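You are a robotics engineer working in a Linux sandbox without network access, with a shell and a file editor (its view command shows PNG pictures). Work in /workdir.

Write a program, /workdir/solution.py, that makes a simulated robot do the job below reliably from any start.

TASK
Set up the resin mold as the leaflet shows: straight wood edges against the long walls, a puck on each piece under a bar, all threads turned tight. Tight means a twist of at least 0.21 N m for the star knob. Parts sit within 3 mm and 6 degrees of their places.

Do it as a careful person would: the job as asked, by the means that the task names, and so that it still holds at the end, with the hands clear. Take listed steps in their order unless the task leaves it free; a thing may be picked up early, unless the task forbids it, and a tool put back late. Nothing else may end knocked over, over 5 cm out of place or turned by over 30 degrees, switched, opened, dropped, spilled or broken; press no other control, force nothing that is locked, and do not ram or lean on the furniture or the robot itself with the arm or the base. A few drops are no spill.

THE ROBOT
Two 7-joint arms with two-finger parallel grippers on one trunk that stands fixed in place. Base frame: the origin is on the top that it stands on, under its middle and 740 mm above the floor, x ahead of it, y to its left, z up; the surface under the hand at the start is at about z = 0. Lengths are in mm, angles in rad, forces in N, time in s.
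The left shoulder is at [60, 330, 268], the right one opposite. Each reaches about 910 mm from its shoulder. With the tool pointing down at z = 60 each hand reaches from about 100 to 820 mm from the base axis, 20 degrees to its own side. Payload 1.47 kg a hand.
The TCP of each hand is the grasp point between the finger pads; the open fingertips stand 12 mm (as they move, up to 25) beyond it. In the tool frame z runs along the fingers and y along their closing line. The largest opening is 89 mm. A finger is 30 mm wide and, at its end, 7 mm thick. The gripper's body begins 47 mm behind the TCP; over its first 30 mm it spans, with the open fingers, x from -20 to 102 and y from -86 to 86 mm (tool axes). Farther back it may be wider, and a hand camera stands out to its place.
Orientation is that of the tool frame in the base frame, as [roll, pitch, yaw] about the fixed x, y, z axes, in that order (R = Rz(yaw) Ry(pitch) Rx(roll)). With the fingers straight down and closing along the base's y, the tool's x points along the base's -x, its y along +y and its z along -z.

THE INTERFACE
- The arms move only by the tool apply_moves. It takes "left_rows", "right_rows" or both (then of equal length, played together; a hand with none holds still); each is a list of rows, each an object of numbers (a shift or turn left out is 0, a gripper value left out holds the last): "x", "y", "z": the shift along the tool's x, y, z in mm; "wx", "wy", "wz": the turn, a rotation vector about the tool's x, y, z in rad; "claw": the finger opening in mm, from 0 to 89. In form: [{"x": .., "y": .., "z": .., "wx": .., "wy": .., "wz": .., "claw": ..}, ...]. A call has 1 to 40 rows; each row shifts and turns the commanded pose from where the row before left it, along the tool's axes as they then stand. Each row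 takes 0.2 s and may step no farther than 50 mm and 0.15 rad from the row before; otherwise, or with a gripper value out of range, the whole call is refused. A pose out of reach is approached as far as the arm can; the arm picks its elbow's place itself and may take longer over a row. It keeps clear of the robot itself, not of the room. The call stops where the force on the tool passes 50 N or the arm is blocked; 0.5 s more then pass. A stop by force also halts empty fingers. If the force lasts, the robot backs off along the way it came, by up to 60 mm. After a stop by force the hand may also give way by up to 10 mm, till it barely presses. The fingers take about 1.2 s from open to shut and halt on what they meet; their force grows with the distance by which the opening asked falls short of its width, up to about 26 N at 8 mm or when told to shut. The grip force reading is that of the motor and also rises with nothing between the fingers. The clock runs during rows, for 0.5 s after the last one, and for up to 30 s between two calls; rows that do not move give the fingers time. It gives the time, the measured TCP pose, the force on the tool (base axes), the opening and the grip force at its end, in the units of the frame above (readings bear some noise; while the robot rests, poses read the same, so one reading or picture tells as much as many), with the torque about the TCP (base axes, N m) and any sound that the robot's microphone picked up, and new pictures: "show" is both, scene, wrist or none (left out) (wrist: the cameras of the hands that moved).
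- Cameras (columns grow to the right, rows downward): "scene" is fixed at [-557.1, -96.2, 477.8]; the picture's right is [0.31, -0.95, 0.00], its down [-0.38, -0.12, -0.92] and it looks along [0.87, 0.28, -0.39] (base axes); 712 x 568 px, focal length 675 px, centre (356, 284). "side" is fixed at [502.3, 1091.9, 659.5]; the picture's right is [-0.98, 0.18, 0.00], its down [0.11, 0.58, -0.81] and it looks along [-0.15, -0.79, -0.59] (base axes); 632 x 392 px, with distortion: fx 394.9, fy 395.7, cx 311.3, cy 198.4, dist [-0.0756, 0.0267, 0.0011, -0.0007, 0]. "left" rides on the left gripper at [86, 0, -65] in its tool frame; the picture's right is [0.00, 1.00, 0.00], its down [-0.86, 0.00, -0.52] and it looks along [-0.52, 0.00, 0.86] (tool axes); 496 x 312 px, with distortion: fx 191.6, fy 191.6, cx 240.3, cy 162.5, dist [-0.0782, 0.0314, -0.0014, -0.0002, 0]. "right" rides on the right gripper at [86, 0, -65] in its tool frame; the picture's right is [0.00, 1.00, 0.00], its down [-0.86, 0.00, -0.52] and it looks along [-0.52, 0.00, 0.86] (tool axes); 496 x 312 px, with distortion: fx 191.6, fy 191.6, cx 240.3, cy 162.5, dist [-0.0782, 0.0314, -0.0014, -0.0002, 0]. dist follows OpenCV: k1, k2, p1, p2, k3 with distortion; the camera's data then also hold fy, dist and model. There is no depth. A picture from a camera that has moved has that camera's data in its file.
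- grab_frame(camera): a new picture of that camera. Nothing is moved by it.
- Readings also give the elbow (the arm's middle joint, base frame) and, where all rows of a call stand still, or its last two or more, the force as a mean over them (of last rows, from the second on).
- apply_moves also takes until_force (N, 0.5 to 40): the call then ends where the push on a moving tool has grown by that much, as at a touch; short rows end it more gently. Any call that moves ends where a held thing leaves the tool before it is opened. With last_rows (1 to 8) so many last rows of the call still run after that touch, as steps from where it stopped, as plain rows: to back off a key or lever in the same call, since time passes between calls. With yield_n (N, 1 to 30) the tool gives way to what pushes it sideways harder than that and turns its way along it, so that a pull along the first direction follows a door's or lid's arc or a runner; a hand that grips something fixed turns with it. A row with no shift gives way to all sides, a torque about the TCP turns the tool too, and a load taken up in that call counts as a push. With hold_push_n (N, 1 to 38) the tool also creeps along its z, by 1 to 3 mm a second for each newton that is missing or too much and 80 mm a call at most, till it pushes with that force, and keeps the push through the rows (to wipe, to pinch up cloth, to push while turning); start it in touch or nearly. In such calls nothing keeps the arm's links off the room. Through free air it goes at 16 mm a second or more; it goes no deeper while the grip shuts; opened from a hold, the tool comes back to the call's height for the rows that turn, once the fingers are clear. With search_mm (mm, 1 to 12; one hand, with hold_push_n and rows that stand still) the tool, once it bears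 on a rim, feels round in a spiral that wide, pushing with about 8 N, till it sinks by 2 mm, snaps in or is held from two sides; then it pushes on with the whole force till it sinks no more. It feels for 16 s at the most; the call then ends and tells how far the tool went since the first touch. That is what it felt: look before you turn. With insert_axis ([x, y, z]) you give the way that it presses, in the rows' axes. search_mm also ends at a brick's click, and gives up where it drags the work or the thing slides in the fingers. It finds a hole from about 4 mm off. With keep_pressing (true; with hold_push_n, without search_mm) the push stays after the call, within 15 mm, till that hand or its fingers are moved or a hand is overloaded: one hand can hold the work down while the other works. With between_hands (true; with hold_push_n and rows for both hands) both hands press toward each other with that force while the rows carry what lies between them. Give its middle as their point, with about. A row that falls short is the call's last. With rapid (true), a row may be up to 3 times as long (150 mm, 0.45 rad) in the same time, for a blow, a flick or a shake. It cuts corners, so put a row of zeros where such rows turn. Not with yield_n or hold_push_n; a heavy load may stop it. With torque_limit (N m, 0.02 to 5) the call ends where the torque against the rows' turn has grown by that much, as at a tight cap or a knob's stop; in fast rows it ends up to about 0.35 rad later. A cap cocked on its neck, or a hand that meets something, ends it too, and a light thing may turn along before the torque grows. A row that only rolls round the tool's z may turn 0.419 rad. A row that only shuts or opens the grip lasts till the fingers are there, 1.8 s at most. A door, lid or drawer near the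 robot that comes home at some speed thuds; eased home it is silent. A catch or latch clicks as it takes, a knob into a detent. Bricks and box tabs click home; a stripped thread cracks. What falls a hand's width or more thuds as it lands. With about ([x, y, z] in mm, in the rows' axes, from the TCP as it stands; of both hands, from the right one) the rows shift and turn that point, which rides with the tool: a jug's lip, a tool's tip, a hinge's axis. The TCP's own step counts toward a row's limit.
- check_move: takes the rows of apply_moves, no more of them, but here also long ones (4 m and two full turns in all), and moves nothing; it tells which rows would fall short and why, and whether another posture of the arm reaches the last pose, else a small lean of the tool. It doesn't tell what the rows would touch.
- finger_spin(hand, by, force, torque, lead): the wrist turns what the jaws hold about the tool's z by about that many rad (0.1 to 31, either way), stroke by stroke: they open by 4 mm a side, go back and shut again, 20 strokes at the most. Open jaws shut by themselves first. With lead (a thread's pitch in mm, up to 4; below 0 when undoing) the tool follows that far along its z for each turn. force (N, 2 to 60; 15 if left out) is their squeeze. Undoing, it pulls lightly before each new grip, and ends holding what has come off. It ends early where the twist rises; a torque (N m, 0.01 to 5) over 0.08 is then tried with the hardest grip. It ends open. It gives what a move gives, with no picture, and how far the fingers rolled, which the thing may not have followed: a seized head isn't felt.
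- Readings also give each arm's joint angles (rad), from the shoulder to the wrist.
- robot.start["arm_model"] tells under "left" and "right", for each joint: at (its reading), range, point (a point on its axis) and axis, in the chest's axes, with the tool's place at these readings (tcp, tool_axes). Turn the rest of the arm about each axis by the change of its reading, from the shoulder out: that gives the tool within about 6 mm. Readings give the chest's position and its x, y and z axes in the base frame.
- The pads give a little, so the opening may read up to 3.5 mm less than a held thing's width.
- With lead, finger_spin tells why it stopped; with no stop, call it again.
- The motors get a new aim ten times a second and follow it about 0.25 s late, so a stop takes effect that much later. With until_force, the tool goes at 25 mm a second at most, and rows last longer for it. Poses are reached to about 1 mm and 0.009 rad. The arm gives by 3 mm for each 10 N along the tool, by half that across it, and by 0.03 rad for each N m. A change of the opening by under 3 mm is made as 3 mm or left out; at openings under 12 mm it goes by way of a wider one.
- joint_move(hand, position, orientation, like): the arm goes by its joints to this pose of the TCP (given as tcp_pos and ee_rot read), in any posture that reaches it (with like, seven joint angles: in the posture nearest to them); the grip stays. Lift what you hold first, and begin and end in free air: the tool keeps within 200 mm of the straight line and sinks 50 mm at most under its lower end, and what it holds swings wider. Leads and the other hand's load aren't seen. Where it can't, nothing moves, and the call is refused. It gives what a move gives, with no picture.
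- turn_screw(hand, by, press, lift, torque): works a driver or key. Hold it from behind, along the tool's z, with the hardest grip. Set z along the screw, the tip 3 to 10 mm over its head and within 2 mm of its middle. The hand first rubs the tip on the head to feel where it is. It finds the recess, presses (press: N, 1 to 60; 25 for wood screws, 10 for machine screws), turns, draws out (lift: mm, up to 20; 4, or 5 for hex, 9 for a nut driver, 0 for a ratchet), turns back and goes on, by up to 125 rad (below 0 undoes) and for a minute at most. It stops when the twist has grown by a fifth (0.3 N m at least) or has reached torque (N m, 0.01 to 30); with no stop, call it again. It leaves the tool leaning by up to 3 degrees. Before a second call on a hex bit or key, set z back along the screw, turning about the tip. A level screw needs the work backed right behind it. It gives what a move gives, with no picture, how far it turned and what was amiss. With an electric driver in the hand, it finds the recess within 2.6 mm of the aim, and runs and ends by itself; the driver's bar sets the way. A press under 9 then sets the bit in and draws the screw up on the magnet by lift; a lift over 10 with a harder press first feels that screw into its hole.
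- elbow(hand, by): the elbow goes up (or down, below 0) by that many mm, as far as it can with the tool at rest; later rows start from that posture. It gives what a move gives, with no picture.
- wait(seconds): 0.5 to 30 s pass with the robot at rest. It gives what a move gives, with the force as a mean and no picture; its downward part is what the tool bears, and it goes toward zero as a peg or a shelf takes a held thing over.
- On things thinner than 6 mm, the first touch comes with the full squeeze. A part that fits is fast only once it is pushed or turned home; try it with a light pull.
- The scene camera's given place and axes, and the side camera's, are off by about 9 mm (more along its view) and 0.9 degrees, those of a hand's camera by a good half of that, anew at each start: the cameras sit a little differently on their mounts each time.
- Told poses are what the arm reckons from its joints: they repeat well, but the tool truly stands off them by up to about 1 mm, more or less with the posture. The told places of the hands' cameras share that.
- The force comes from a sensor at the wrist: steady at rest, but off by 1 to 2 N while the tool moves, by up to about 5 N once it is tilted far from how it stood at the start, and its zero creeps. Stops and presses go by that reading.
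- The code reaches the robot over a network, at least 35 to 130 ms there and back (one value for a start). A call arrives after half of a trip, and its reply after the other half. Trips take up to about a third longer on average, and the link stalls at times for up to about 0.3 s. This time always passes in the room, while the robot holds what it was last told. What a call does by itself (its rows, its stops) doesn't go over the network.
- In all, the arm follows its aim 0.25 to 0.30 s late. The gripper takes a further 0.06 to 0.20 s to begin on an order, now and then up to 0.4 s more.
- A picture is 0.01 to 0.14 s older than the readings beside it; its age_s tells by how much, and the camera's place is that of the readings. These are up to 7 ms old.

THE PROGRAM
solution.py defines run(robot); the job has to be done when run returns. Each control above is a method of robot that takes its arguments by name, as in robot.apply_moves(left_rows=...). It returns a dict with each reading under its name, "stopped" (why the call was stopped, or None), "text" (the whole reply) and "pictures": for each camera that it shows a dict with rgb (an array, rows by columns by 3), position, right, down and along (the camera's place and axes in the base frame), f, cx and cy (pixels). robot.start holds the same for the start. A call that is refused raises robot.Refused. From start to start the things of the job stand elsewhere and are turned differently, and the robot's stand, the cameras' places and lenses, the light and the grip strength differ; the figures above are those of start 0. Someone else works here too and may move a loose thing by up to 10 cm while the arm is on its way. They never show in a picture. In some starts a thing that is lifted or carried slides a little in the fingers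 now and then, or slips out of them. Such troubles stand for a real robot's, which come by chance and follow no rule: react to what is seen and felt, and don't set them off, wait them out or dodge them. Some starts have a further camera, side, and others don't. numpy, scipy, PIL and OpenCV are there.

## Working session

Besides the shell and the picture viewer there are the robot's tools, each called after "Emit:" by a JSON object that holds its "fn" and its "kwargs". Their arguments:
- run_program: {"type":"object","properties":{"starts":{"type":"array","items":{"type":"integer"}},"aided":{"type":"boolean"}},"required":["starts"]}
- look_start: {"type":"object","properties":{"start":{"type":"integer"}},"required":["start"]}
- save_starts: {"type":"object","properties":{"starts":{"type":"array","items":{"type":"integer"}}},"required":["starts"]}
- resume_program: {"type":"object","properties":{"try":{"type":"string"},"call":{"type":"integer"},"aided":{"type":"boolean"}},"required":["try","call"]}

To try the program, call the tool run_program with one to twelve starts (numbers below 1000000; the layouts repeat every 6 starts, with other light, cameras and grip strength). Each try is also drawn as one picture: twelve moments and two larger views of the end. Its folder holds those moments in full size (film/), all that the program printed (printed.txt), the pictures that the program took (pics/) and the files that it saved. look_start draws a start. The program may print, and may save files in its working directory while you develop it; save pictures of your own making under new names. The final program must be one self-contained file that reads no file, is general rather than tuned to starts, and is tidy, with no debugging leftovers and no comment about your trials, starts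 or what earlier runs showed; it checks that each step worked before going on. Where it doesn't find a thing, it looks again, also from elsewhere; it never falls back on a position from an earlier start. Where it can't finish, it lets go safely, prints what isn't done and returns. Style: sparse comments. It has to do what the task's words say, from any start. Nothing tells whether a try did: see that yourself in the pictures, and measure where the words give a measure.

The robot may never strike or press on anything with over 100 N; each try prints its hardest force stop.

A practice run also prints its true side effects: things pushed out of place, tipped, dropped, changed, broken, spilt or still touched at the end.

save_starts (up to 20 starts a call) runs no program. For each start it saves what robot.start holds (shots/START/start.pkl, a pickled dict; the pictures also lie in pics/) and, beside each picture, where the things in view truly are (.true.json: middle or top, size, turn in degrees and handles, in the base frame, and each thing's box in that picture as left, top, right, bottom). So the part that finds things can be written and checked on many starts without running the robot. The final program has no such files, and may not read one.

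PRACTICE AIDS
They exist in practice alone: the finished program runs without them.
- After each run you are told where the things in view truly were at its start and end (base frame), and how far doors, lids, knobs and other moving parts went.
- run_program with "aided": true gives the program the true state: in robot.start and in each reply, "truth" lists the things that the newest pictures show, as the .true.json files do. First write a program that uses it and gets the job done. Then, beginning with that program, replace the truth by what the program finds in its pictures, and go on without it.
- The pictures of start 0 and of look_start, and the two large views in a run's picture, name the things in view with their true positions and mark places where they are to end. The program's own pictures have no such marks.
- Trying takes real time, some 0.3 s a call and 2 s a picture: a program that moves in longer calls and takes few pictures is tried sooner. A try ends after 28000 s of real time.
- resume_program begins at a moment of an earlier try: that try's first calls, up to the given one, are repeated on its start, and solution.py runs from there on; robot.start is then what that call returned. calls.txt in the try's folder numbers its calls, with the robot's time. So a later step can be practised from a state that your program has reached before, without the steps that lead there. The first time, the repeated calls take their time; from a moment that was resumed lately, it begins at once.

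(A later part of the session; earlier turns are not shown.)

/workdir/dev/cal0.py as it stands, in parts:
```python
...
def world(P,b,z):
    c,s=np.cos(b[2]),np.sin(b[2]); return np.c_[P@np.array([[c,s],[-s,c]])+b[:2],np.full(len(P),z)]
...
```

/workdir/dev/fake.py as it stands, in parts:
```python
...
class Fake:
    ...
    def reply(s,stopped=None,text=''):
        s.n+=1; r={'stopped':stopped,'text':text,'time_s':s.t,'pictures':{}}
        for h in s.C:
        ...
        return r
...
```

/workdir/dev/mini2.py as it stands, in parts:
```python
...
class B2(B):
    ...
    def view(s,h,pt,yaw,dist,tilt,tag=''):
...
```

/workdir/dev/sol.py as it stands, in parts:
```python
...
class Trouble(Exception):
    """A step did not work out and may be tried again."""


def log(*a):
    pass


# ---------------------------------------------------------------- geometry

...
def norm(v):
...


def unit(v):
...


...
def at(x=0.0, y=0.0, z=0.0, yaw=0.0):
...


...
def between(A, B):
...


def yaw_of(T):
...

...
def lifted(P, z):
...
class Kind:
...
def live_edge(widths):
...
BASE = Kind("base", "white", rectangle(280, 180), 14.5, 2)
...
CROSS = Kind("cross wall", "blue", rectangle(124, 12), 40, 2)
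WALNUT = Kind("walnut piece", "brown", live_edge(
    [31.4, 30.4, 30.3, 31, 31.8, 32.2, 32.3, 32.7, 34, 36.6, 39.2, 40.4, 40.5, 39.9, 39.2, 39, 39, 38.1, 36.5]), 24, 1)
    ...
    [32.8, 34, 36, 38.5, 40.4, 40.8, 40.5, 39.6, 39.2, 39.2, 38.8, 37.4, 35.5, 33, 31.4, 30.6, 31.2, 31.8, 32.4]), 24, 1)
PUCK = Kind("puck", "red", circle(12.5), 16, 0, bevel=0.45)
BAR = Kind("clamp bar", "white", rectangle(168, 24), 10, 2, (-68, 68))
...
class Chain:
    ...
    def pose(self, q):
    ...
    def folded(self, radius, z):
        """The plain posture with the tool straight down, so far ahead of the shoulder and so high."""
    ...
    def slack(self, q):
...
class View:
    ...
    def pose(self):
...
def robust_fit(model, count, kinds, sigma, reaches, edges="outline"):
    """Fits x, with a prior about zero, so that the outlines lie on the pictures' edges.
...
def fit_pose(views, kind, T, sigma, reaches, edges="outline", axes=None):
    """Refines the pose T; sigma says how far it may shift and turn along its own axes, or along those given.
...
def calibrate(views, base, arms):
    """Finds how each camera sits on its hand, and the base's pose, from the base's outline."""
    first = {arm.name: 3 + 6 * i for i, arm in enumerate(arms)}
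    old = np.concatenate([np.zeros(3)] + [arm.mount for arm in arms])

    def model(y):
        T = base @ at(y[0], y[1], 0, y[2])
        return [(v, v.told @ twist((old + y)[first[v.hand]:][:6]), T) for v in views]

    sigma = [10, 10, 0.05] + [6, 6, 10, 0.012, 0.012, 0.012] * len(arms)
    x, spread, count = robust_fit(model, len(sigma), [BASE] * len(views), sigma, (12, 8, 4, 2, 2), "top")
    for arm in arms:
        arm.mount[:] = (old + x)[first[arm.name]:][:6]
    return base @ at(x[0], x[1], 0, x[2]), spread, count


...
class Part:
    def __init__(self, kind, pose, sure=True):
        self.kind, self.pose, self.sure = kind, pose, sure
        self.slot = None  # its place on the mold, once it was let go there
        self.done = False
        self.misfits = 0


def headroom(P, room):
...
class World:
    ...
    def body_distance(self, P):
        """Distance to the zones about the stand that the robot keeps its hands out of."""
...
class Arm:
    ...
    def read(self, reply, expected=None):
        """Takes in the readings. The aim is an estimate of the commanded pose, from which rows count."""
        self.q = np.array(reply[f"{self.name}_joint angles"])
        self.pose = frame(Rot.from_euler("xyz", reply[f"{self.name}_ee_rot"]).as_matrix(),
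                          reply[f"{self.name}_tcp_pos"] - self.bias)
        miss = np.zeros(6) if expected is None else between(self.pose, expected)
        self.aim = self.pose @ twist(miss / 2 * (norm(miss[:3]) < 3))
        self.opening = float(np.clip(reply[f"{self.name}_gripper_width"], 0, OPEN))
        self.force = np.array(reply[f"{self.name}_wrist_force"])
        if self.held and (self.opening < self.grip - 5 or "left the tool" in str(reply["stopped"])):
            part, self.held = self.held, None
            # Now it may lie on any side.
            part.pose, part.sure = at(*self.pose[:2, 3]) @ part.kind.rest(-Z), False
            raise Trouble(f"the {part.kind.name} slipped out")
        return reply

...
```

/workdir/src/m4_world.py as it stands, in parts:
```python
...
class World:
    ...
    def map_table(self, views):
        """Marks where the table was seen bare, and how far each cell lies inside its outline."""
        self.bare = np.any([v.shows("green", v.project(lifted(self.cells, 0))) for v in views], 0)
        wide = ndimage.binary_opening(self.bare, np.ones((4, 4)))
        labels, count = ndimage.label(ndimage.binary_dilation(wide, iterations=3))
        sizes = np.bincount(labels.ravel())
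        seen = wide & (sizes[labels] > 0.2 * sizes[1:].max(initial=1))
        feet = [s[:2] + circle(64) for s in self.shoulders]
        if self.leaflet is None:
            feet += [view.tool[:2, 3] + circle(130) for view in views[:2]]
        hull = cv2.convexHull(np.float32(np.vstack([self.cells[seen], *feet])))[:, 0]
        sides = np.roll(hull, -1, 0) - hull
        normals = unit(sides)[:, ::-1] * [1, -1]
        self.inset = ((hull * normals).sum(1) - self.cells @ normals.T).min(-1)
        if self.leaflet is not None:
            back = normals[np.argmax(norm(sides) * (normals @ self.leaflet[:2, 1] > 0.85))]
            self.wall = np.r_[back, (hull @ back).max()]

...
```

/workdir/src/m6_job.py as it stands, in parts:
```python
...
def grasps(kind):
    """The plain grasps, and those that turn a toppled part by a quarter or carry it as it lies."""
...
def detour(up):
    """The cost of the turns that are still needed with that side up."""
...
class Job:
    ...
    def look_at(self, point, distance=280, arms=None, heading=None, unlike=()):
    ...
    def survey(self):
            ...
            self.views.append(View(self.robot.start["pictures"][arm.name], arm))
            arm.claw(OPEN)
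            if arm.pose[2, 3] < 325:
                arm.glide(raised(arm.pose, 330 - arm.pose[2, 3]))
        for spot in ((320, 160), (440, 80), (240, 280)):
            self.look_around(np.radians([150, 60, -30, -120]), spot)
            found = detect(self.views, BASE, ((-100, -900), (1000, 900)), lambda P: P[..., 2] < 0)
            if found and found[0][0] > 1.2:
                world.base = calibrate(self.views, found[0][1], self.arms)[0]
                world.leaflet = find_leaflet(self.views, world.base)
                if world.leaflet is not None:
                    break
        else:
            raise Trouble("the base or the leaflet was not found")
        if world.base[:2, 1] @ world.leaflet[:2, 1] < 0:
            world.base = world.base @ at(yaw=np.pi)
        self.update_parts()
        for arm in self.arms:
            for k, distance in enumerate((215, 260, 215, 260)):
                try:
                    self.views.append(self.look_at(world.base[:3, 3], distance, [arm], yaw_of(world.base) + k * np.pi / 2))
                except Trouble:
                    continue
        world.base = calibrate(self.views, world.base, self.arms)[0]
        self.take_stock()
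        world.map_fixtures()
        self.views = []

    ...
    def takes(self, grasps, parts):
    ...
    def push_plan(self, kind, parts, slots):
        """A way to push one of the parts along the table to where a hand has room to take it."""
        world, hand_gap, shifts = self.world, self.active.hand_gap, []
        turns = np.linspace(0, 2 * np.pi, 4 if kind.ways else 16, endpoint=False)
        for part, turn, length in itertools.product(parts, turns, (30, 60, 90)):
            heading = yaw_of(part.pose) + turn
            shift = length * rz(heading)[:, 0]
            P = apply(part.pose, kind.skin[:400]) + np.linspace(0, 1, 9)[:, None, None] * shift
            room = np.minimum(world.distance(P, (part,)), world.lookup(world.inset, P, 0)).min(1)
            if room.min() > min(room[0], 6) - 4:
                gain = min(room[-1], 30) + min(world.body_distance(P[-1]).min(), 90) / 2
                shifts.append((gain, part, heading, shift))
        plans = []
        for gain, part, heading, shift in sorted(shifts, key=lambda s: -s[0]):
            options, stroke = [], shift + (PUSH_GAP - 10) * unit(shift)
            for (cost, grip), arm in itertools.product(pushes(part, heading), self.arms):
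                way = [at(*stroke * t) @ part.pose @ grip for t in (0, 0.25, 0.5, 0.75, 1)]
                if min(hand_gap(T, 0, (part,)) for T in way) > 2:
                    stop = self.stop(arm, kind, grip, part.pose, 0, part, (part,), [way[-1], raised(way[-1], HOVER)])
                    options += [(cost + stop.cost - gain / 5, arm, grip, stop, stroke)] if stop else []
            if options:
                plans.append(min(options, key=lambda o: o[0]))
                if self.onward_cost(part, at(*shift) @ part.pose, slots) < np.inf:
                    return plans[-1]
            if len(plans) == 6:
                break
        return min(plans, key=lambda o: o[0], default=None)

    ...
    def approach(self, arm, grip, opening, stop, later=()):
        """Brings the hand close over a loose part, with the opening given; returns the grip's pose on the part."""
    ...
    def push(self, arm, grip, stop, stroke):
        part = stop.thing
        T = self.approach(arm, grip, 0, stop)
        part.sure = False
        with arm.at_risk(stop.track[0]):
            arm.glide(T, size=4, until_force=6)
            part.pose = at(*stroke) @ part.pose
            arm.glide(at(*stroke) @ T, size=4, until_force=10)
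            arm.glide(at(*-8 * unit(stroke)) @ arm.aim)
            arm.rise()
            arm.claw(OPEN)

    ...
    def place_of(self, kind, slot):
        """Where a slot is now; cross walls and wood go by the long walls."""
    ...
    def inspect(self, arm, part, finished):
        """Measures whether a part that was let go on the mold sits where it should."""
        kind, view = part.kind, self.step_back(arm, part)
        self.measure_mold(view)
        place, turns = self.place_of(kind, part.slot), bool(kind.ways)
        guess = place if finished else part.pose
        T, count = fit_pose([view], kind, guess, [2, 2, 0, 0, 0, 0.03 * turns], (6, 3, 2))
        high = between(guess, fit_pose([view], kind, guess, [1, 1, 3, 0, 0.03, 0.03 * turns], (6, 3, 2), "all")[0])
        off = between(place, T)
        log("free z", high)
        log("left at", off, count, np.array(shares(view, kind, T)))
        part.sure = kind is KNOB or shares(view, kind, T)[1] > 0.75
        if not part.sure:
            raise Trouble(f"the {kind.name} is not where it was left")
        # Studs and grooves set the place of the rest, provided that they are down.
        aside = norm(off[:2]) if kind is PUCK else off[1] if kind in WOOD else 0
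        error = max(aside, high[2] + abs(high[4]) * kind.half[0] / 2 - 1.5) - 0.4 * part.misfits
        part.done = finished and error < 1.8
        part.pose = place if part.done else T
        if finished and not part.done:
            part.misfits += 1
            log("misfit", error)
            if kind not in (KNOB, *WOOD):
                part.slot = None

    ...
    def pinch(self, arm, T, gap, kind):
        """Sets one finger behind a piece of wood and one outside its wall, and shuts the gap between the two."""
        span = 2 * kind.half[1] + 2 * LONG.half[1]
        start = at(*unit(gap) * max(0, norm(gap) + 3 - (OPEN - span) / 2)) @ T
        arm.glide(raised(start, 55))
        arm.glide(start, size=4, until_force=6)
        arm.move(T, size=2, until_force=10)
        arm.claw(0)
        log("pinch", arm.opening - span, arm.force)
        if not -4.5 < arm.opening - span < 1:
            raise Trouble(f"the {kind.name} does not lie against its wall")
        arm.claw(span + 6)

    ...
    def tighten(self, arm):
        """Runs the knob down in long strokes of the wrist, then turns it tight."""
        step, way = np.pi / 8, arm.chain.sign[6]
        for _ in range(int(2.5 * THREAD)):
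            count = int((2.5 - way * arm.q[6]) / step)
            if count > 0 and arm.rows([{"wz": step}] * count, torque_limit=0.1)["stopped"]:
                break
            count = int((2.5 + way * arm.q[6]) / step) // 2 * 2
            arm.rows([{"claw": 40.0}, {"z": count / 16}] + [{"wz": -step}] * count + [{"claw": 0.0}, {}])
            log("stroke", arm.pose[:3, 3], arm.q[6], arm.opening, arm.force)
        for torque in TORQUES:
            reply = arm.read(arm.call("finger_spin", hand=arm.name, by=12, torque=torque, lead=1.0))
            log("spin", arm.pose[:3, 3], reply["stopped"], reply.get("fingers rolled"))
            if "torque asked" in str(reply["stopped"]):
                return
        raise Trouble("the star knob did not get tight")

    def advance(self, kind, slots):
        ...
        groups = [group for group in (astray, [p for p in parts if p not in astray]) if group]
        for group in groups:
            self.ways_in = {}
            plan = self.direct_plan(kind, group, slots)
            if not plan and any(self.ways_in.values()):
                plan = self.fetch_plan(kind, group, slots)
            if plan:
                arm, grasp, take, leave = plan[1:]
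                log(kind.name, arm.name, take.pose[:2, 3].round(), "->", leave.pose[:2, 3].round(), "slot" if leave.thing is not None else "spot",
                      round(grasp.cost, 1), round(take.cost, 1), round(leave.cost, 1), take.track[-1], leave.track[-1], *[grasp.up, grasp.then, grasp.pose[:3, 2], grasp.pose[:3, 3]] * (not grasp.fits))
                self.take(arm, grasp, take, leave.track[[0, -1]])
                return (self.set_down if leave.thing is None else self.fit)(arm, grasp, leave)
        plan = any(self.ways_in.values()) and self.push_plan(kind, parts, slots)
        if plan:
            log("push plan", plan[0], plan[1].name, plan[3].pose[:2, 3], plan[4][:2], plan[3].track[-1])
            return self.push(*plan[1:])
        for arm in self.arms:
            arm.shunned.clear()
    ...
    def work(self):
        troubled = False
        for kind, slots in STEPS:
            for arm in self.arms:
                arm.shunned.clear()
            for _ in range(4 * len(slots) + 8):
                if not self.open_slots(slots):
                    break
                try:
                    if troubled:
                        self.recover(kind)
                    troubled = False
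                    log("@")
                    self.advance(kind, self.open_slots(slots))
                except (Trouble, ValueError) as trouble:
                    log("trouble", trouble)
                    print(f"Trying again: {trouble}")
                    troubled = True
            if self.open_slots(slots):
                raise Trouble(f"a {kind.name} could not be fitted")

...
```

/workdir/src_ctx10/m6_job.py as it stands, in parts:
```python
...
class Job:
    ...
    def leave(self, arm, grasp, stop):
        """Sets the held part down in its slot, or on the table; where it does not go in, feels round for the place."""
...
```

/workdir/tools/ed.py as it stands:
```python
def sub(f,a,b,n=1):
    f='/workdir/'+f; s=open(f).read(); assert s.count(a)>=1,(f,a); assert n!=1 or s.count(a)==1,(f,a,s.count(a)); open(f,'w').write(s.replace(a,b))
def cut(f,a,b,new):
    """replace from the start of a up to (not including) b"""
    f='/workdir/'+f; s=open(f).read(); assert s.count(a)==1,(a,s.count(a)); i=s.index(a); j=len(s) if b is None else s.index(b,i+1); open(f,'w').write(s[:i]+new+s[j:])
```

View /workdir/view/a.png

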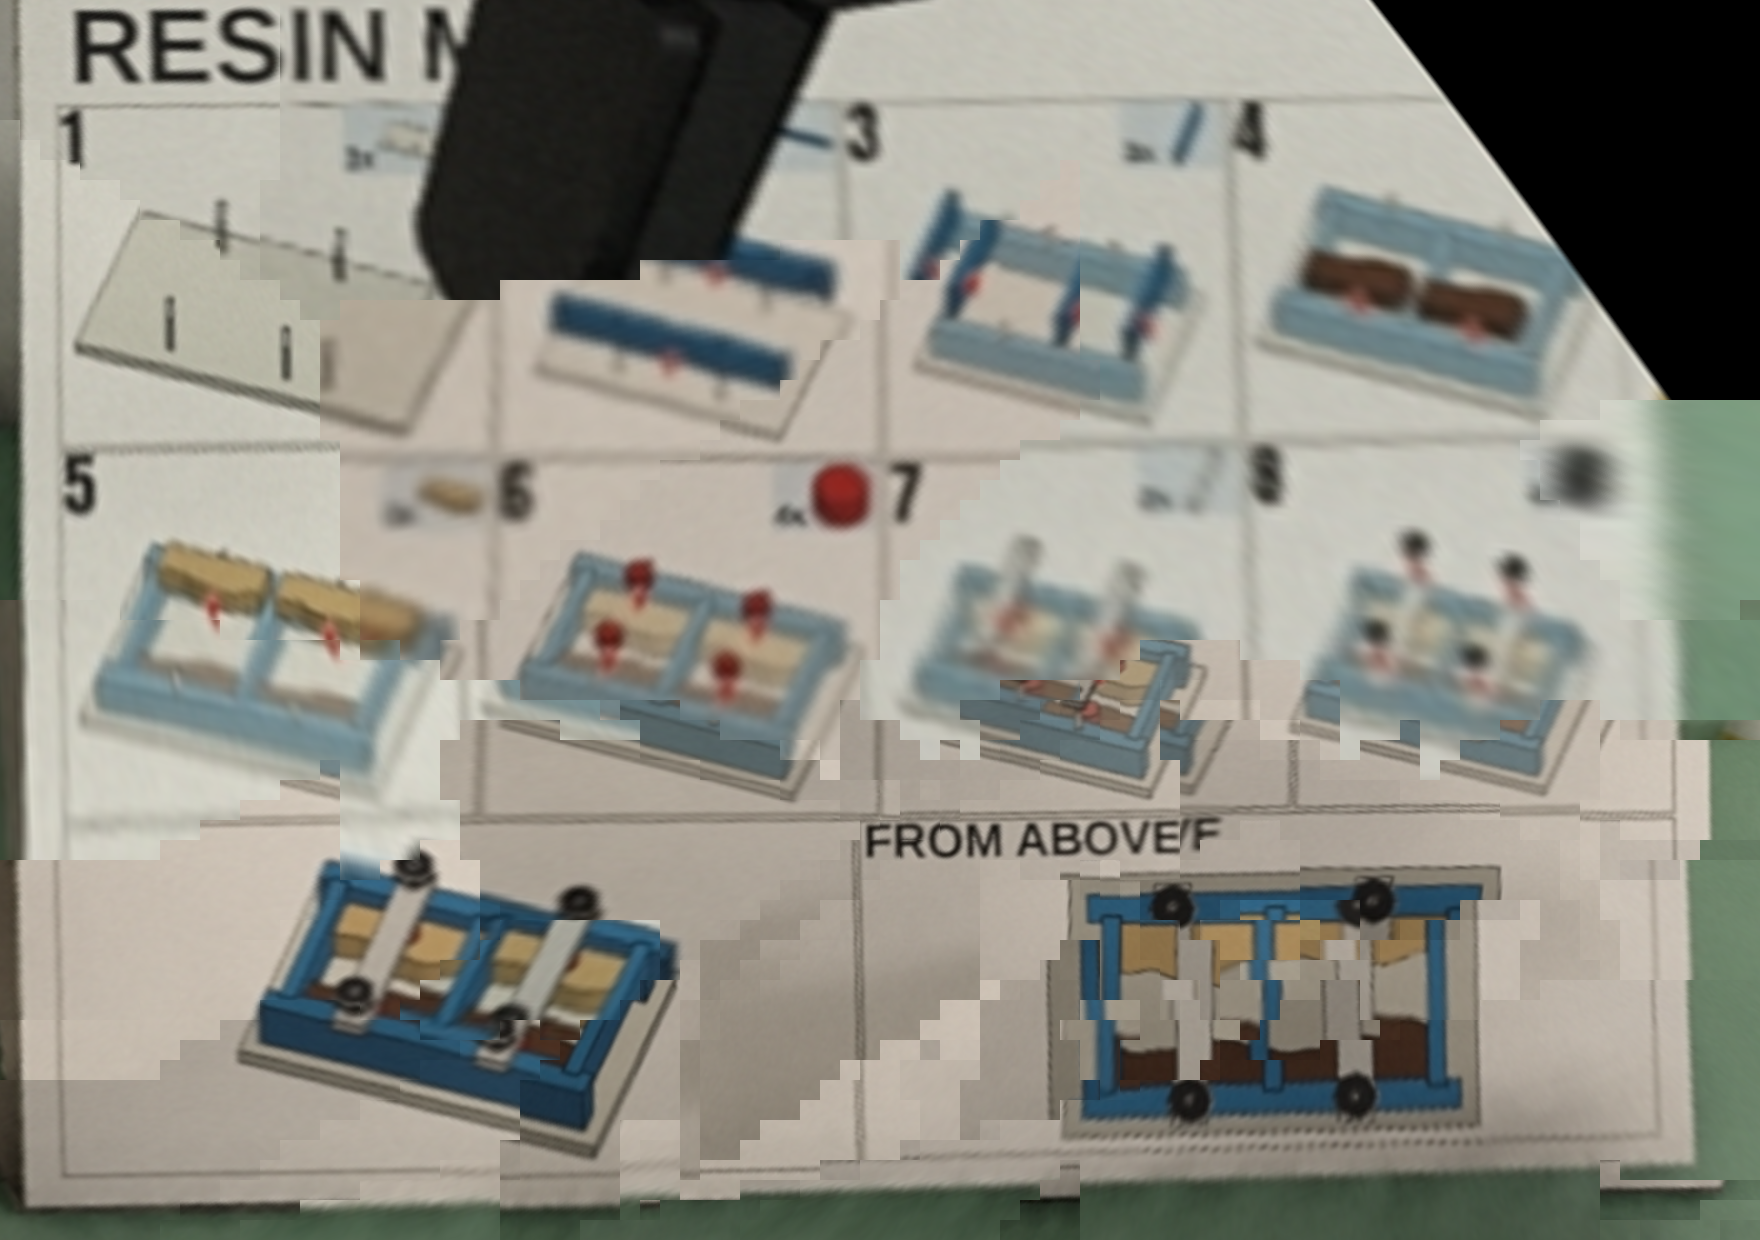

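```bash
cd /workdir; cp -r src src_ctx11; cat tools/build.py; python - <<'E'
import sys; sys.path.insert(0,'tools')
from ed import *
J='src/m6_job.py'
sub('src/m3_vision.py','''    x, spread, count = robust_fit(model, len(sigma), [BASE] * len(views), sigma, (12, 8, 4, 2, 2), "top")''','''    x = robust_fit(model, len(sigma), [BASE] * len(views), sigma, (12, 8, 4, 2, 2), "top")[0]''')
sub('src/m3_vision.py','''    return base @ at(x[0], x[1], 0, x[2]), spread, count''','''    return base @ at(x[0], x[1], 0, x[2])''')
sub(J,'calibrate(self.views, found[0][1], self.arms)[0]','calibrate(self.views, found[0][1], self.arms)')
sub(J,'calibrate(self.views, world.base, self.arms)[0]','calibrate(self.views, world.base, self.arms)')
sub('src/m5_arm.py','''        self.force = np.array(reply[f"{self.name}_wrist_force"])\n''','')
sub(J,'log("pinch", arm.opening - span, arm.force)','log("pinch", arm.opening - span)')
sub(J,'arm.q[6], arm.opening, arm.force)','arm.q[6], arm.opening)')
sub('src/m1_geo.py','''    """A step did not work out and may be tried again."""
''','''    """A step did not work out and may be tried again."""


FAULTS = (Trouble, ValueError, IndexError, cv2.error)  # the fits can fail on an odd picture
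''')
sub(J,'except (Trouble, ValueError) as trouble','except FAULTS as trouble',2)
sub('src/m4_world.py','''        self.misfits = 0
''','''        self.misfits = 0
        self.pushed = []  # where it lay at each push, and which way that went
''')
sub(J,'''                gain = min(room[-1], 30) + min(world.body_distance(P[-1]).min(), 90) / 2
''','''                futile = sum(norm(p - part.pose[:3, 3]) < 15 and way @ unit(shift) > 0.85 for p, way in part.pushed)
                gain = min(room[-1], 30) + min(world.body_distance(P[-1]).min(), 90) / 2 - 40 * futile
''')
sub(J,'''        T = self.approach(arm, grip, 0, stop)
        part.sure = False
''','''        T = self.approach(arm, grip, 0, stop)
        part.sure = False
        part.pushed.append((part.pose[:3, 3], unit(stroke)))
''')
E
grep -n "calibrate" dev/*.py | grep -v sol.py | head; awk 'length>120 && !/^ *log\(/ {print FILENAME": "FNR": "$0}' src/*.py
```

```text
import glob,sys
# build.py [extra files appended]; writes solution.py and dev/sol.py (library without extras)
src=''.join(open(f).read() for f in sorted(glob.glob('/workdir/src/m*.py')))
open('/workdir/dev/sol.py','w').write(src)
open('/workdir/solution.py','w').write(src+''.join('\n\n'+open(f).read() for f in sys.argv[1:]))
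print(src.count('\n'),'lines')
dev/q.py:7:T,sp,n=calibrate(V[:18],B,arms); T,sp,n=calibrate(V[:18],T,arms)
dev/t2.py:7:    B,sp,n=calibrate(V,d[0][1],arms)
dev/t3.py:5:    V,arms=load(run); d=next(detect(V,BASE,(0,-700),(900,700))); B,sp,n=calibrate(V,d[1],arms); P=lay(run)
dev/t4.py:5:    V,arms=load(run); d=next(detect(V,BASE,(0,-700),(900,700))); B,sp,n=calibrate(V,d[1],arms); P=lay(run); t=time.time()
src/m1_geo.py: 229:     [32.8, 34, 36, 38.5, 40.4, 40.8, 40.5, 39.6, 39.2, 39.2, 38.8, 37.4, 35.5, 33, 31.4, 30.6, 31.2, 31.8, 32.4]), 24, 1)
src/m3_vision.py: 97:     """Points on the edges that show from the eye: places, outward normals, directions, and which lie inside the outline.
src/m3_vision.py: 107:     groups = [(lifted(p, z), lifted(n, 0), np.cross(lifted(n, 0), Z), np.full(len(p), inner)) for p, n, z, inner in groups]
src/m3_vision.py: 303:     return view, cv2.GaussianBlur(np.float32(votes), (0, 0), 1.3), min(norm(view.pose[:3, 3] - lifted(spot, 0)), 300) ** 2
src/m5_arm.py: 124:         smooth = (self.chain.slack(track).min(0) > 0.2) & (abs(np.diff(track, axis=0, prepend=Q[None])).max((0, 2)) < 0.45)
src/m5_arm.py: 180:             q[:6] = self.chain.folded(*rng.uniform((200, 260), (420, 400)))[:6] + np.eye(6)[0] * (q[0] + q[2] * np.cos(q[1]))
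src/m6_job.py: 31:     for offset, flip, tilt, low, play in itertools.product(offsets, flips, (0, 0.26, 0.52, 0.75, -0.35, -0.52), lows, (6, 3)):
src/m6_job.py: 41:     """The sides that are up before and after each turn that rights a part. From its side or back it goes on end first."""
src/m6_job.py: 248:                     self.views.append(self.look_at(world.base[:3, 3], distance, [arm], yaw_of(world.base) + k * np.pi / 2))
src/m6_job.py: 410:             total = cost + 0.3 * (1 - np.cos(yaw - yaw_of(part.pose))) + np.maximum(0, max(60, size[2] * 0.6) - least) / 30
src/m6_job.py: 417:         for cost, arm, grasp, take in sorted(self.takes(self.grasps[kind], parts), key=lambda t: t[0] + detour(t[2].then)):
src/m6_job.py: 537:         T, count = fit_pose([view], kind, expected, turns * [0.5, 0.4, 0.3, 0.002, 0.002, 0.004], (3, 2, 2), "all", axes)
src/m6_job.py: 538:         slid, more = fit_pose([view], kind, expected, turns * [3, 0.5, 3, 0.004, 0.05, 0.008], (12, 6, 3, 2), "all", axes)
src/m6_job.py: 757:                       round(grasp.cost, 1), round(take.cost, 1), round(leave.cost, 1), take.track[-1], leave.track[-1], *[grasp.up, grasp.then, grasp.pose[:3, 2], grasp.pose[:3, 3]] * (not grasp.fits))
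src/m6_job.py: 776:             if (abs(between(self.place_of(part.kind, slot), part.pose) - [0, 11, 0, 0, 0, 0]) < [5, 14, 5, 0.2, 0.1, 0.15]).all():
```

```bash
cd /workdir; for d in runs/02[1-8]_* runs/030_*; do f=$d/log.txt; [ -f $f ] || continue; grep -E "slipped" $f | while read c rest; do n=${c#c}; echo "$d $c $rest"; sed -n "$((n-2)),${n}p" $d/trace.txt | sed -E 's/ real=[0-9.]+//; s/ F=.* w=/ w=/; s/ g=.*(STOP|$)/ /' | cut -c1-140; done; done
```

```text
runs/021_start56 c244 p65 trouble the maple piece slipped out
242 t=514.0 apply_moves left {'left_rows': 9, 'until_force': 6} p=[170.5, 76.9, 34.6] w=52.6 
243 t=516.0 apply_moves left {'left_rows': 2} p=[170.4, 77.0, 34.6] w=41.0 
244 t=518.3 apply_moves left {'left_rows': 7} p=[169.4, 77.1, 139.3] w=28.1 
runs/028_start64 c106 p35 trouble the cross wall slipped out
104 t=234.5 apply_moves left {'left_rows': 11, 'until_force': 6} p=[554.1, 373.3, 42.3] w=24.1 
105 t=236.1 apply_moves left {'left_rows': 2} p=[554.1, 373.3, 42.4] w=11.9 
106 t=237.9 apply_moves left {'left_rows': 7} p=[554.4, 373.0, 123.6] w=0.0 
runs/028_start65 c138 p41 trouble the cross wall slipped out
136 t=274.4 apply_moves left {'left_rows': 2} p=[566.6, 301.7, 43.1] w=11.9 
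137 t=276.3 apply_moves left {'left_rows': 6} p=[566.3, 301.3, 147.9] w=11.9 
138 t=277.7 joint_move left {} p=[525.8, 251.1, 153.8] w=0.0 
runs/028_start66 c63 p20 trouble the long wall slipped out
61 t=183.8 apply_moves left {'left_rows': 10, 'until_force': 6} p=[525.0, 534.5, 42.0] w=31.9 
62 t=185.4 apply_moves left {'left_rows': 2} p=[525.0, 534.6, 42.2] w=19.9 
63 t=187.4 apply_moves left {'left_rows': 7} p=[525.0, 534.8, 147.2] w=0.0 
runs/028_start66 c243 p62 trouble the walnut piece slipped out
241 t=478.3 apply_moves right {'right_rows': 9, 'until_force': 6} p=[69.6, 129.5, 35.0] w=52.9 
242 t=479.9 apply_moves right {'right_rows': 2} p=[69.5, 129.6, 35.2] w=41.2 
243 t=481.6 apply_moves right {'right_rows': 6} p=[69.0, 128.9, 139.4] w=18.5 
runs/028_start66 c342 p83 trouble the walnut piece slipped out
340 t=669.2 apply_moves right {'right_rows': 10, 'until_force': 6} p=[74.2, 151.5, 38.3] w=52.9 
341 t=671.3 apply_moves right {'right_rows': 2} p=[73.8, 151.8, 38.2] w=41.2 
342 t=673.0 apply_moves right {'right_rows': 6} p=[75.1, 151.0, 113.7] w=10.9 
runs/030_start79 c177 p51 trouble the walnut piece slipped out
175 t=365.4 apply_moves left {'left_rows': 10, 'until_force': 6} p=[127.8, 49.3, 34.7] w=52.8 
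176 t=367.3 apply_moves left {'left_rows': 2} p=[127.8, 49.4, 34.7] w=41.3 
177 t=368.9 apply_moves left {'left_rows': 6} p=[126.6, 49.7, 115.9] w=9.9 
```

```bash
cd /workdir; python - <<'E'
import sys; sys.path.insert(0,'tools')
from ed import *
J='src/m6_job.py'; V='src/m3_vision.py'; A='src/m5_arm.py'; G='src/m1_geo.py'
cut(G,'WALNUT = Kind(','PUCK = Kind(','''WALNUT = Kind("walnut piece", "brown", live_edge([31.4, 30.4, 30.3, 31, 31.8, 32.2, 32.3, 32.7, 34, 36.6,
                                                  39.2, 40.4, 40.5, 39.9, 39.2, 39, 39, 38.1, 36.5]), 24, 1)
MAPLE = Kind("maple piece", "tan", live_edge([32.8, 34, 36, 38.5, 40.4, 40.8, 40.5, 39.6, 39.2, 39.2,
                                              38.8, 37.4, 35.5, 33, 31.4, 30.6, 31.2, 31.8, 32.4]), 24, 1)
''')
sub(V,'''"""Points on the edges that show from the eye: places, outward normals, directions, and which lie inside the outline.''','''"""Points on the edges that show from the eye: places, outward normals, directions, and which are inner ones.''')
sub(V,'''    groups = [(lifted(p, z), lifted(n, 0), np.cross(lifted(n, 0), Z), np.full(len(p), inner)) for p, n, z, inner in groups]''','''    groups = [(lifted(p, z), lifted(n, 0), np.cross(lifted(n, 0), Z), np.full(len(p), inner))
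              for p, n, z, inner in groups]''')
sub(V,'''    return view, cv2.GaussianBlur(np.float32(votes), (0, 0), 1.3), min(norm(view.pose[:3, 3] - lifted(spot, 0)), 300) ** 2''','''    weight = min(norm(view.pose[:3, 3] - lifted(spot, 0)), 300) ** 2
    return view, cv2.GaussianBlur(np.float32(votes), (0, 0), 1.3), weight''')
sub(A,'''        smooth = (self.chain.slack(track).min(0) > 0.2) & (abs(np.diff(track, axis=0, prepend=Q[None])).max((0, 2)) < 0.45)''','''        jump = abs(np.diff(track, axis=0, prepend=Q[None])).max((0, 2))
        smooth = (self.chain.slack(track).min(0) > 0.2) & (jump < 0.45)''')
sub(A,'''            q[:6] = self.chain.folded(*rng.uniform((200, 260), (420, 400)))[:6] + np.eye(6)[0] * (q[0] + q[2] * np.cos(q[1]))''','''            heading = q[0] + q[2] * np.cos(q[1])
            q[:6] = heading, *self.chain.folded(*rng.uniform((200, 260), (420, 400)))[1:6]''')
sub(J,'''    for offset, flip, tilt, low, play in itertools.product(offsets, flips, (0, 0.26, 0.52, 0.75, -0.35, -0.52), lows, (6, 3)):''','''    tilts = (0, 0.26, 0.52, 0.75, -0.35, -0.52)
    for offset, flip, tilt, low, play in itertools.product(offsets, flips, tilts, lows, (6, 3)):''')
sub(J,'''"""The sides that are up before and after each turn that rights a part. From its side or back it goes on end first."""''','''"""The sides that are up before and after each turn that rights a part. From side or back it goes on end first."""''')
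sub(J,'''                try:
                    self.views.append(self.look_at(world.base[:3, 3], distance, [arm], yaw_of(world.base) + k * np.pi / 2))
''','''                heading = yaw_of(world.base) + k * np.pi / 2
                try:
                    self.views.append(self.look_at(world.base[:3, 3], distance, [arm], heading))
''')
sub(J,'''            total = cost + 0.3 * (1 - np.cos(yaw - yaw_of(part.pose))) + np.maximum(0, max(60, size[2] * 0.6) - least) / 30''','''            cramped = np.maximum(0, max(60, size[2] * 0.6) - least) / 30
            total = cost + cramped + 0.3 * (1 - np.cos(yaw - yaw_of(part.pose)))''')
sub(J,'''        for cost, arm, grasp, take in sorted(self.takes(self.grasps[kind], parts), key=lambda t: t[0] + detour(t[2].then)):''','''        takes = sorted(self.takes(self.grasps[kind], parts), key=lambda t: t[0] + detour(t[2].then))
        for cost, arm, grasp, take in takes:''')
sub(J,'''        T, count = fit_pose([view], kind, expected, turns * [0.5, 0.4, 0.3, 0.002, 0.002, 0.004], (3, 2, 2), "all", axes)
        slid, more = fit_pose([view], kind, expected, turns * [3, 0.5, 3, 0.004, 0.05, 0.008], (12, 6, 3, 2), "all", axes)''','''        firm, loose = turns * [0.5, 0.4, 0.3, 0.002, 0.002, 0.004], turns * [3, 0.5, 3, 0.004, 0.05, 0.008]
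        T, count = fit_pose([view], kind, expected, firm, (3, 2, 2), "all", axes)
        slid, more = fit_pose([view], kind, expected, loose, (12, 6, 3, 2), "all", axes)''')
sub(J,''' "slot" if leave.thing is not None else "spot",
                      round(grasp.cost, 1)''',''' "slot" if leave.thing is not None else "spot", round(grasp.cost, 1)''')
sub(J,'''            if (abs(between(self.place_of(part.kind, slot), part.pose) - [0, 11, 0, 0, 0, 0]) < [5, 14, 5, 0.2, 0.1, 0.15]).all():''','''            off = between(self.place_of(part.kind, slot), part.pose)
            if (abs(off - [0, 11, 0, 0, 0, 0]) < [5, 14, 5, 0.2, 0.1, 0.15]).all():''')
sub(J,'''        T, count = fit_pose([view], kind, guess, [2, 2, 0, 0, 0, 0.03 * turns], (6, 3, 2))''','''        T = fit_pose([view], kind, guess, [2, 2, 0, 0, 0, 0.03 * turns], (6, 3, 2))[0]''')
sub(J,'log("left at", off, count, np.array','log("left at", off, 0, np.array')
E
cat > tools/build.py <<'E'
import glob,re,sys
# build.py [extra files appended]; writes solution.py (without extras: plain, log calls stripped) and dev/sol.py
src=''.join(open(f).read() for f in sorted(glob.glob('/workdir/src/m*.py')))
open('/workdir/dev/sol.py','w').write(src)
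if len(sys.argv)==1:
    src=re.sub(r'(?m)^ *log\(.*\n','',src.replace('def log(*a):\n    pass\n\n\n',''))
compile(src,'solution.py','exec')
open('/workdir/solution.py','w').write(src+''.join('\n\n'+open(f).read() for f in sys.argv[1:]))
print(src.count('\n'),'lines')
E
python tools/build.py; grep -n "log" solution.py; awk 'length>120' solution.py; python -m pyflakes solution.py 2>&1 | head; python - <<'E'
import ast,re
s=open('/workdir/solution.py').read(); t=ast.parse(s)
names=set()
for n in ast.walk(t):
    if isinstance(n,(ast.FunctionDef,ast.ClassDef)): names.add(n.name)
    if isinstance(n,ast.Name) and isinstance(n.ctx,ast.Store): names.add(n.id)
    if isinstance(n,ast.Attribute) and isinstance(n.ctx,ast.Store): names.add(n.attr)
print([n for n in names if len(re.findall(r'\b'+n+r'\b',s))<2])
for f in ast.walk(t):
    if isinstance(f,ast.FunctionDef):
        st={n.id for n in ast.walk(f) if isinstance(n,ast.Name) and isinstance(n.ctx,ast.Store)}|{a.arg for a in f.args.args}
        ld={n.id for n in ast.walk(f) if isinstance(n,ast.Name) and isinstance(n.ctx,ast.Load)}
        if st-ld-{'_'}: print(f.name,st-ld-{'_'})
E
sed -n 1,25p solution.py; cat dev/p3.py | head -50
```

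```text
2097 lines
395:        self.colours = colour_masks(np.log(smooth / arm.green))
447:def colour_masks(logs):
448:    red, light, blue = logs[..., 0] - logs[..., 1], logs[..., 1], logs[..., 2] - logs[..., 1]
python3.13: No module named pyflakes
['run']
map_table {'count'}
stop {'self'}
confirm {'self'}
measure_held {'self'}
step_back {'self'}
lower {'self'}
pinch {'self'}
tighten {'self'}
grow {'parents'}
"""Sets up the resin mold: walls, wood, pucks, bars and star knobs. Lengths in mm."""
import itertools
from collections import Counter
from contextlib import contextmanager
from functools import reduce

import cv2
import numpy as np
from scipy import ndimage
from scipy.sparse.csgraph import dijkstra
from scipy.spatial.transform import Rotation as Rot


class Trouble(Exception):
    """A step did not work out and may be tried again."""


FAULTS = (Trouble, ValueError, IndexError, cv2.error)  # the fits can fail on an odd picture


# ---------------------------------------------------------------- geometry

X, Y, Z = np.eye(3)


from data import *
import time,traceback,sol,state
def say(*a):
    if a[0]=='trouble' and '-1' in sys.argv: raise a[1]
    if a[0]=='trouble': a=a+(R.n,)
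    if a[0] in ('trouble','misfit','push plan','found') or (len(a)>5 and isinstance(a[5],str) and a[5]=='spot' and DROP) or (VERB and a[0] not in('held','base','off','left','stroke','free z','left at','push','spin','long wall','cross wall','star knob','@','pinch')): print(" ",*[x.round(1).tolist() if isinstance(x,np.ndarray) else x for x in a])
VERB='-v' in sys.argv
if '-vv' in sys.argv: say=lambda *a: print(' ',*[x.round(1).tolist() if isinstance(x,np.ndarray) else x for x in a])
sol.log=say; sol.print=lambda *a:None
og=Job.go
def go(self,arm,goal,later=(),retreat=True):
    try: return og(self,arm,goal,later,retreat)
    except Trouble:
        if job.world.fixtures: job.goal=arm.name,goal,later; state.dump(job,vars(sol),f'fail{n}.pkl')
        raise
Job.go=go
DROP=float(([a[2:] for a in sys.argv if a[:2]=='-d'] or [0])[0])
oa=Job.advance
def adv(self,kind,slots):
    self.robot.proto=dict(self.robot.proto); L=self.robot; r,self.robot=self.robot,None
    for a in self.arms: a.robot=None
    import copy
    class Box: pass
    b=Box(); b.robot=None; b.views=[]; v,self.views=self.views,[]
    t=state.table(vars(sol),0); ids={id(x):k for k,x in t.items() if k!='robot'}
    class P(pickle.Pickler):
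        def persistent_id(s,o): return ids.get(id(o))
    with open(f'snap/{n}_{r.n}.pkl','wb') as f: P(f).dump((self,r))
    self.views=v; self.robot=r
    for a in self.arms: a.robot=r
    return oa(self,kind,slots)
Job.advance=adv
def begin(a):
    if '_' not in a:
        R=Fake(int(a),DROP); job=Job(R); return R,job
    job,R=state.load(vars(sol),None,f'snap/{a}.pkl'); job.robot=R
    for x in job.arms: x.robot=R
    return R,job
for a in [a for a in sys.argv[1:] if a[0]!='-']:
    t=time.time(); n=int(a.split('_')[0]); R,job=begin(a); fails=0
    try:
        if job.world.base is None: job.survey()
        job.work()
    except Trouble as e: print('TROUBLE',e)
    except Exception: traceback.print_exc()
    print(n,'t',round(R.t),'calls',R.n,'pics',R.npic,'cpu',round(time.time()-t),'bad',R.score(),'hits',R.hits)
```

```bash
cd /workdir; python - <<'E'
import sys; sys.path.insert(0,'tools')
from ed import *
sub('src/m4_world.py','labels, count = ndimage.label(ndimage.binary_dilation(wide, iterations=3))','labels = ndimage.label(ndimage.binary_dilation(wide, iterations=3))[0]')
E
python tools/build.py; cd dev; rm -f snap/*; nproc; (OMP_NUM_THREADS=1 timeout 560 python -u p3.py -d0.2 2 > a.log 2>&1 &  OMP_NUM_THREADS=1 timeout 560 python -u p3.py 0 > b.log 2>&1; wait); cut -c1-200 a.log b.log
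```

```text
2097 lines
2
  DROP long wall [0. 0. 1.] [584. 442.  20.] 0.68 62
  trouble the long wall slipped out 63
  found long wall [584.1, 441.5, 20.0] [0.0, 0.0, 1.0] -2.458175770355325 [0.8, 0.0, 0.0]
  DROP walnut piece [ 0.  0. -1.] [213. 273.  12.] 2.72 174
  trouble the walnut piece slipped out 175
  found walnut piece [212.6, 273.2, 12.0] [0.0, 0.0, -1.0] 2.716022990952774 [1.1, 0.0, 0.0]
  walnut piece right [213.0, 273.0] -> [112.0, 100.0] spot 4.7 3.2 2.3 [1.4, 0.7, -0.2, 1.6, 0.5, 0.9, 1.3] [0.7, 0.7, 0.2, 1.8, 0.8, 1.6, -2.6] [-0.0, -0.0, -1.0] [-1.0, -0.0, -0.0] [0.3, 0.0, 1.0] [
  walnut piece left [111.0, 100.0] -> [550.0, 370.0] spot 4.4 2.8 3.2 [2.2, -0.5, -0.4, 3.0, -0.8, 1.0, -0.7] [0.6, 0.6, -1.0, 2.6, 2.2, 1.3, -2.6] [-1.0, -0.0, -0.0] [0.0, 0.0, 1.0] [0.9, 0.0, -0.5] 
  maple piece left [83.0, -69.0] -> [160.0, 70.0] spot 5.0 2.6 3.5 [0.8, 0.1, 0.3, 2.7, 1.6, 0.6, -2.6] [0.3, 0.1, 0.3, 2.7, 0.8, 1.0, -2.7] [0.0, 0.0, 1.0] [0.0, 0.0, 1.0] [0.7, 0.0, -0.7] [-50.1, -0
  DROP maple piece [ 0.  0. -1.] [153.  22.  12.] -1.66 327
  trouble the maple piece slipped out 328
  found maple piece [152.9, 22.3, 12.0] [0.0, 0.0, -1.0] -1.6592522875512072 [1.2, 0.0, 0.0]
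  maple piece right [153.0, 22.0] -> [160.0, 52.0] spot 1.7 1.9 5.1 [1.3, 0.6, 0.1, 1.8, -0.1, 1.5, -0.1] [0.6, 1.0, 1.0, 1.6, -0.7, 1.8, -2.8] [-0.0, -0.0, -1.0] [-1.0, -0.0, -0.0] [0.7, 0.0, 0.7] [-
  maple piece right [160.0, 52.0] -> [160.0, 100.0] spot 0.5 4.2 3.2 [0.0, -0.3, 1.3, 2.8, 2.4, 0.6, 0.7] [1.0, 0.7, 0.7, 1.9, -1.0, 1.5, 2.8] [-1.0, -0.0, -0.0] [0.0, 0.0, 1.0] [0.7, 0.0, -0.7] [-6.8
  misfit 2.22262223237237
  DROP puck [0. 0. 1.] [469. 130.   8.] -1.26 440
  trouble the puck slipped out 441
  found puck [469.0, 130.5, 8.0] [0.0, 0.0, 1.0] -0.07072404367494463 [1.0, 0.0, 0.1]
  misfit 1.954035789656424
  DROP puck [1. 0. 0.] [229.  10.  12.] 0.0 499
  trouble the puck slipped out 500
  found puck [228.8, 9.9, 12.4] [1.0, 0.0, 0.0] 0.0 [0.9, 0.0, 0.1]
  puck right [237.0, 8.0] -> [198.0, 70.0] spot 4.3 3.1 1.6 [1.1, 0.1, 0.1, 2.6, -0.8, 0.5, 2.1] [1.2, 0.2, 0.2, 2.4, -0.8, 0.6, 2.0] [1.0, 0.0, 0.0] [1.0, 0.0, 0.0] [-0.9, 0.0, -0.3] [22.9, 0.0, 15.1
  puck left [197.0, 70.0] -> [190.0, 70.0] spot 3.4 3.1 4.8 [1.7, -0.1, -0.3, 2.9, -1.2, 0.6, -0.7] [1.7, 0.7, -0.4, 1.9, -0.0, 1.6, 2.8] [1.0, 0.0, 0.0] [0.0, 0.0, 1.0] [-0.9, 0.0, -0.5] [18.4, 0.0, 
  misfit 1.918515552430864
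  DROP star knob [0.755 0.    0.656] [ 236. -177.   13.] -0.29 672
  trouble the star knob slipped out 673
  found star knob [236.6, -177.5, 12.6] [0.8, 0.0, 0.7] -0.3126689409099518 [0.8, 0.1, 0.1]
  DROP star knob [ 0.  0. -1.] [374. 496.  10.] 1.17 739
  trouble the star knob slipped out 740
  found star knob [374.3, 495.5, 10.0] [0.0, 0.0, -1.0] -1.83745040780102 [1.0, 0.1, 0.1]
  star knob left [374.0, 495.0] -> [229.0, 65.0] spot 3.3 2.2 1.6 [0.6, 0.7, -0.7, 2.1, -0.3, 1.2, 2.5] [0.9, 0.3, 0.0, 2.3, 0.2, 1.0, 0.2] [-0.0, -0.0, -1.0] [1.0, 0.0, 0.0] [-0.9, 0.0, 0.5] [16.1, 0
  star knob right [228.0, 65.0] -> [220.0, 40.0] spot 2.1 1.7 2.1 [1.3, 0.4, 0.1, 2.2, -0.7, 0.9, -0.7] [1.0, 0.4, -0.3, 2.6, 1.6, 1.1, -2.9] [1.0, 0.0, 0.0] [0.0, 0.0, 1.0] [-0.9, 0.0, -0.5] [16.1, 0
  DROP star knob [1. 0. 0.] [499. 143.  14.] 0.0 837
  trouble the star knob slipped out 838
  found star knob [339.2, 336.6, 14.5] [1.0, 0.0, 0.0] 0.0 [0.1, 0.0, 0.0]
  found star knob [335.6, 162.6, 76.6] [0.9, 0.0, 0.4] 1.9804078482788112 [0.1, 0.0, 0.0]
  found star knob [461.1, 239.4, 75.3] [0.3, -0.0, 0.9] 0.9389994514675415 [0.2, 0.0, 0.0]
  found star knob [462.5, 238.7, 78.7] [1.0, 0.0, -0.3] -0.9657684259894698 [0.2, 0.0, 0.0]
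  found star knob [462.4, 239.2, 78.4] [1.0, 0.0, -0.3] -0.9299352591921475 [0.2, 0.0, 0.0]
  found star knob [271.1, 232.3, 14.5] [1.0, 0.0, 0.0] 0.0 [0.1, 0.0, 0.0]
  found star knob [351.0, 267.2, 12.6] [0.8, 0.0, 0.7] 3.049056075865387 [0.1, 0.0, 0.0]
  found star knob [328.4, 226.6, 68.3] [1.0, -0.0, 0.2] 2.1347726889406324 [0.1, 0.0, 0.0]
  found star knob [499.5, 142.8, 14.5] [1.0, 0.0, 0.0] 0.0 [0.4, 0.1, 0.1]
  star knob left [285.0, 366.0] -> [220.0, 70.0] spot 1.4 1.9 1.6 [-0.3, -0.1, 0.0, 2.8, 0.1, 0.8, 0.2] [0.9, 0.1, 0.0, 2.5, 0.2, 0.8, 0.3] [0.0, 0.0, 1.0] [0.0, 0.0, 1.0] [-0.3, 0.0, -0.9] [8.4, -0.0
  push plan -6.721215507698592 left [508.3, 147.6] [-69.3, -69.3] [1.3, 0.1, -0.7, 2.3, 0.1, 0.8, 2.8]
  found star knob [452.2, 95.5, 14.5] [1.0, 0.0, 0.0] 0.0 [0.7, 0.1, 0.1]
  push plan -8.023742963330493 right [461.0, 100.1] [-26.9, -26.9] [1.4, 0.5, -0.6, 1.7, 0.3, 1.0, -1.7]
  found star knob [438.7, 82.2, 14.5] [1.0, 0.0, 0.0] 0.0 [0.7, 0.1, 0.1]
  push plan -9.55356488137859 left [447.6, 86.8] [-35.1, -14.5] [0.7, 0.0, -0.1, 2.3, 0.0, 0.8, 2.5]
  found star knob [438.6, 82.2, 14.5] [1.0, 0.0, 0.0] 0.0 [0.9, 0.1, 0.1]
  push plan -8.918581222146479 right [447.4, 87.0] [14.5, 35.1] [0.7, 0.4, 0.1, 1.8, -0.1, 0.9, -1.9]
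  found star knob [440.2, 85.6, 14.5] [1.0, 0.0, 0.0] 0.0 [0.7, 0.1, 0.1]
  push plan -2.2698396590925705 left [449.0, 90.3] [-35.1, -14.5] [0.6, 0.0, -0.0, 2.3, 0.0, 0.8, 2.5]
  found star knob [440.1, 85.7, 14.5] [1.0, 0.0, 0.0] 0.0 [0.8, 0.1, 0.1]
  push plan -1.1818814348086928 right [449.0, 90.3] [14.5, 35.1] [0.9, 0.4, -0.1, 1.8, 0.0, 0.9, -1.9]
  found star knob [440.2, 85.7, 14.5] [1.0, 0.0, 0.0] 0.0 [0.6, 0.1, 0.1]
  push plan 6.048757710182201 left [449.0, 90.3] [-35.1, -14.5] [0.6, 0.0, -0.0, 2.3, 0.0, 0.8, 2.5]
  found star knob [440.1, 85.7, 14.5] [1.0, 0.0, 0.0] 0.0 [0.9, 0.1, 0.1]
  push plan 6.8589309519116375 right [448.9, 90.4] [14.5, 35.1] [0.8, 0.4, 0.1, 1.8, -0.1, 0.9, -1.9]
  found star knob [443.1, 92.6, 14.5] [1.0, 0.0, 0.0] 0.0 [0.7, 0.1, 0.1]
  push plan 22.901231281131412 right [452.0, 97.2] [-69.3, -69.3] [1.6, 0.3, -0.8, 2.0, 0.3, 0.9, -1.7]
  found star knob [443.2, 92.4, 14.5] [1.0, 0.0, 0.0] 0.0 [0.6, 0.1, 0.1]
  push plan 30.786993306886533 right [452.2, 96.8] [-69.3, -69.3] [1.6, 0.3, -0.8, 2.0, 0.3, 0.9, -1.7]
  found star knob [443.2, 92.5, 14.5] [1.0, 0.0, 0.0] 0.0 [0.6, 0.1, 0.1]
  push plan 38.78997010846151 right [452.1, 97.2] [-69.3, -69.3] [1.6, 0.3, -0.8, 2.0, 0.3, 0.9, -1.7]
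  found star knob [443.3, 92.5, 14.5] [1.0, 0.0, 0.0] 0.0 [0.6, 0.1, 0.1]
  push plan 46.78874633480167 right [452.3, 97.0] [-69.3, -69.3] [1.6, 0.3, -0.8, 2.0, 0.3, 0.9, -1.7]
  found star knob [443.2, 92.5, 14.5] [1.0, 0.0, 0.0] 0.0 [0.6, 0.1, 0.1]
  push plan 54.790635002791134 right [452.0, 97.3] [-69.3, -69.3] [1.6, 0.3, -0.8, 2.0, 0.3, 0.9, -1.7]
  found star knob [443.1, 92.5, 14.5] [1.0, 0.0, 0.0] 0.0 [0.6, 0.1, 0.1]
  push plan 62.80310759194781 right [452.0, 97.1] [-69.3, -69.3] [0.2, 0.3, 0.7, 2.0, -0.3, 0.9, -1.3]
  found star knob [443.2, 92.5, 14.5] [1.0, 0.0, 0.0] 0.0 [0.6, 0.1, 0.1]
  push plan 70.78079668255663 right [452.1, 97.1] [-69.3, -69.3] [1.6, 0.3, -0.8, 2.0, 0.3, 0.9, -1.7]
TROUBLE a star knob could not be fitted
2 t 2520 calls 1185 pics 297 cpu 458 bad [('star knob', np.float64(111.9))] hits {('world', 'rows', 'left'): (211, np.float64(-1.7), [91.0, 79.0, 100.0], np.float64(3.5)), ('world', 'rows', 'right'): 
  push plan 4.127896263809297 right [139.1, 280.8] [-67.0, -71.5] [1.4, 0.4, 0.0, 1.9, 0.4, 0.7, 1.8]
  found walnut piece [82.9, 220.9, 12.0] [0.0, 0.0, 1.0] -2.320853308217398 [1.2, 0.0, 0.0]
0 t 1500 calls 664 pics 144 cpu 151 bad [('clamp bar', np.float64(55.3))] hits {('world', 'rows', 'right'): (206, np.float64(-1.9), [186.0, 310.0, 23.0], np.float64(6.0)), ('world', 'rows', 'left'): (
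```

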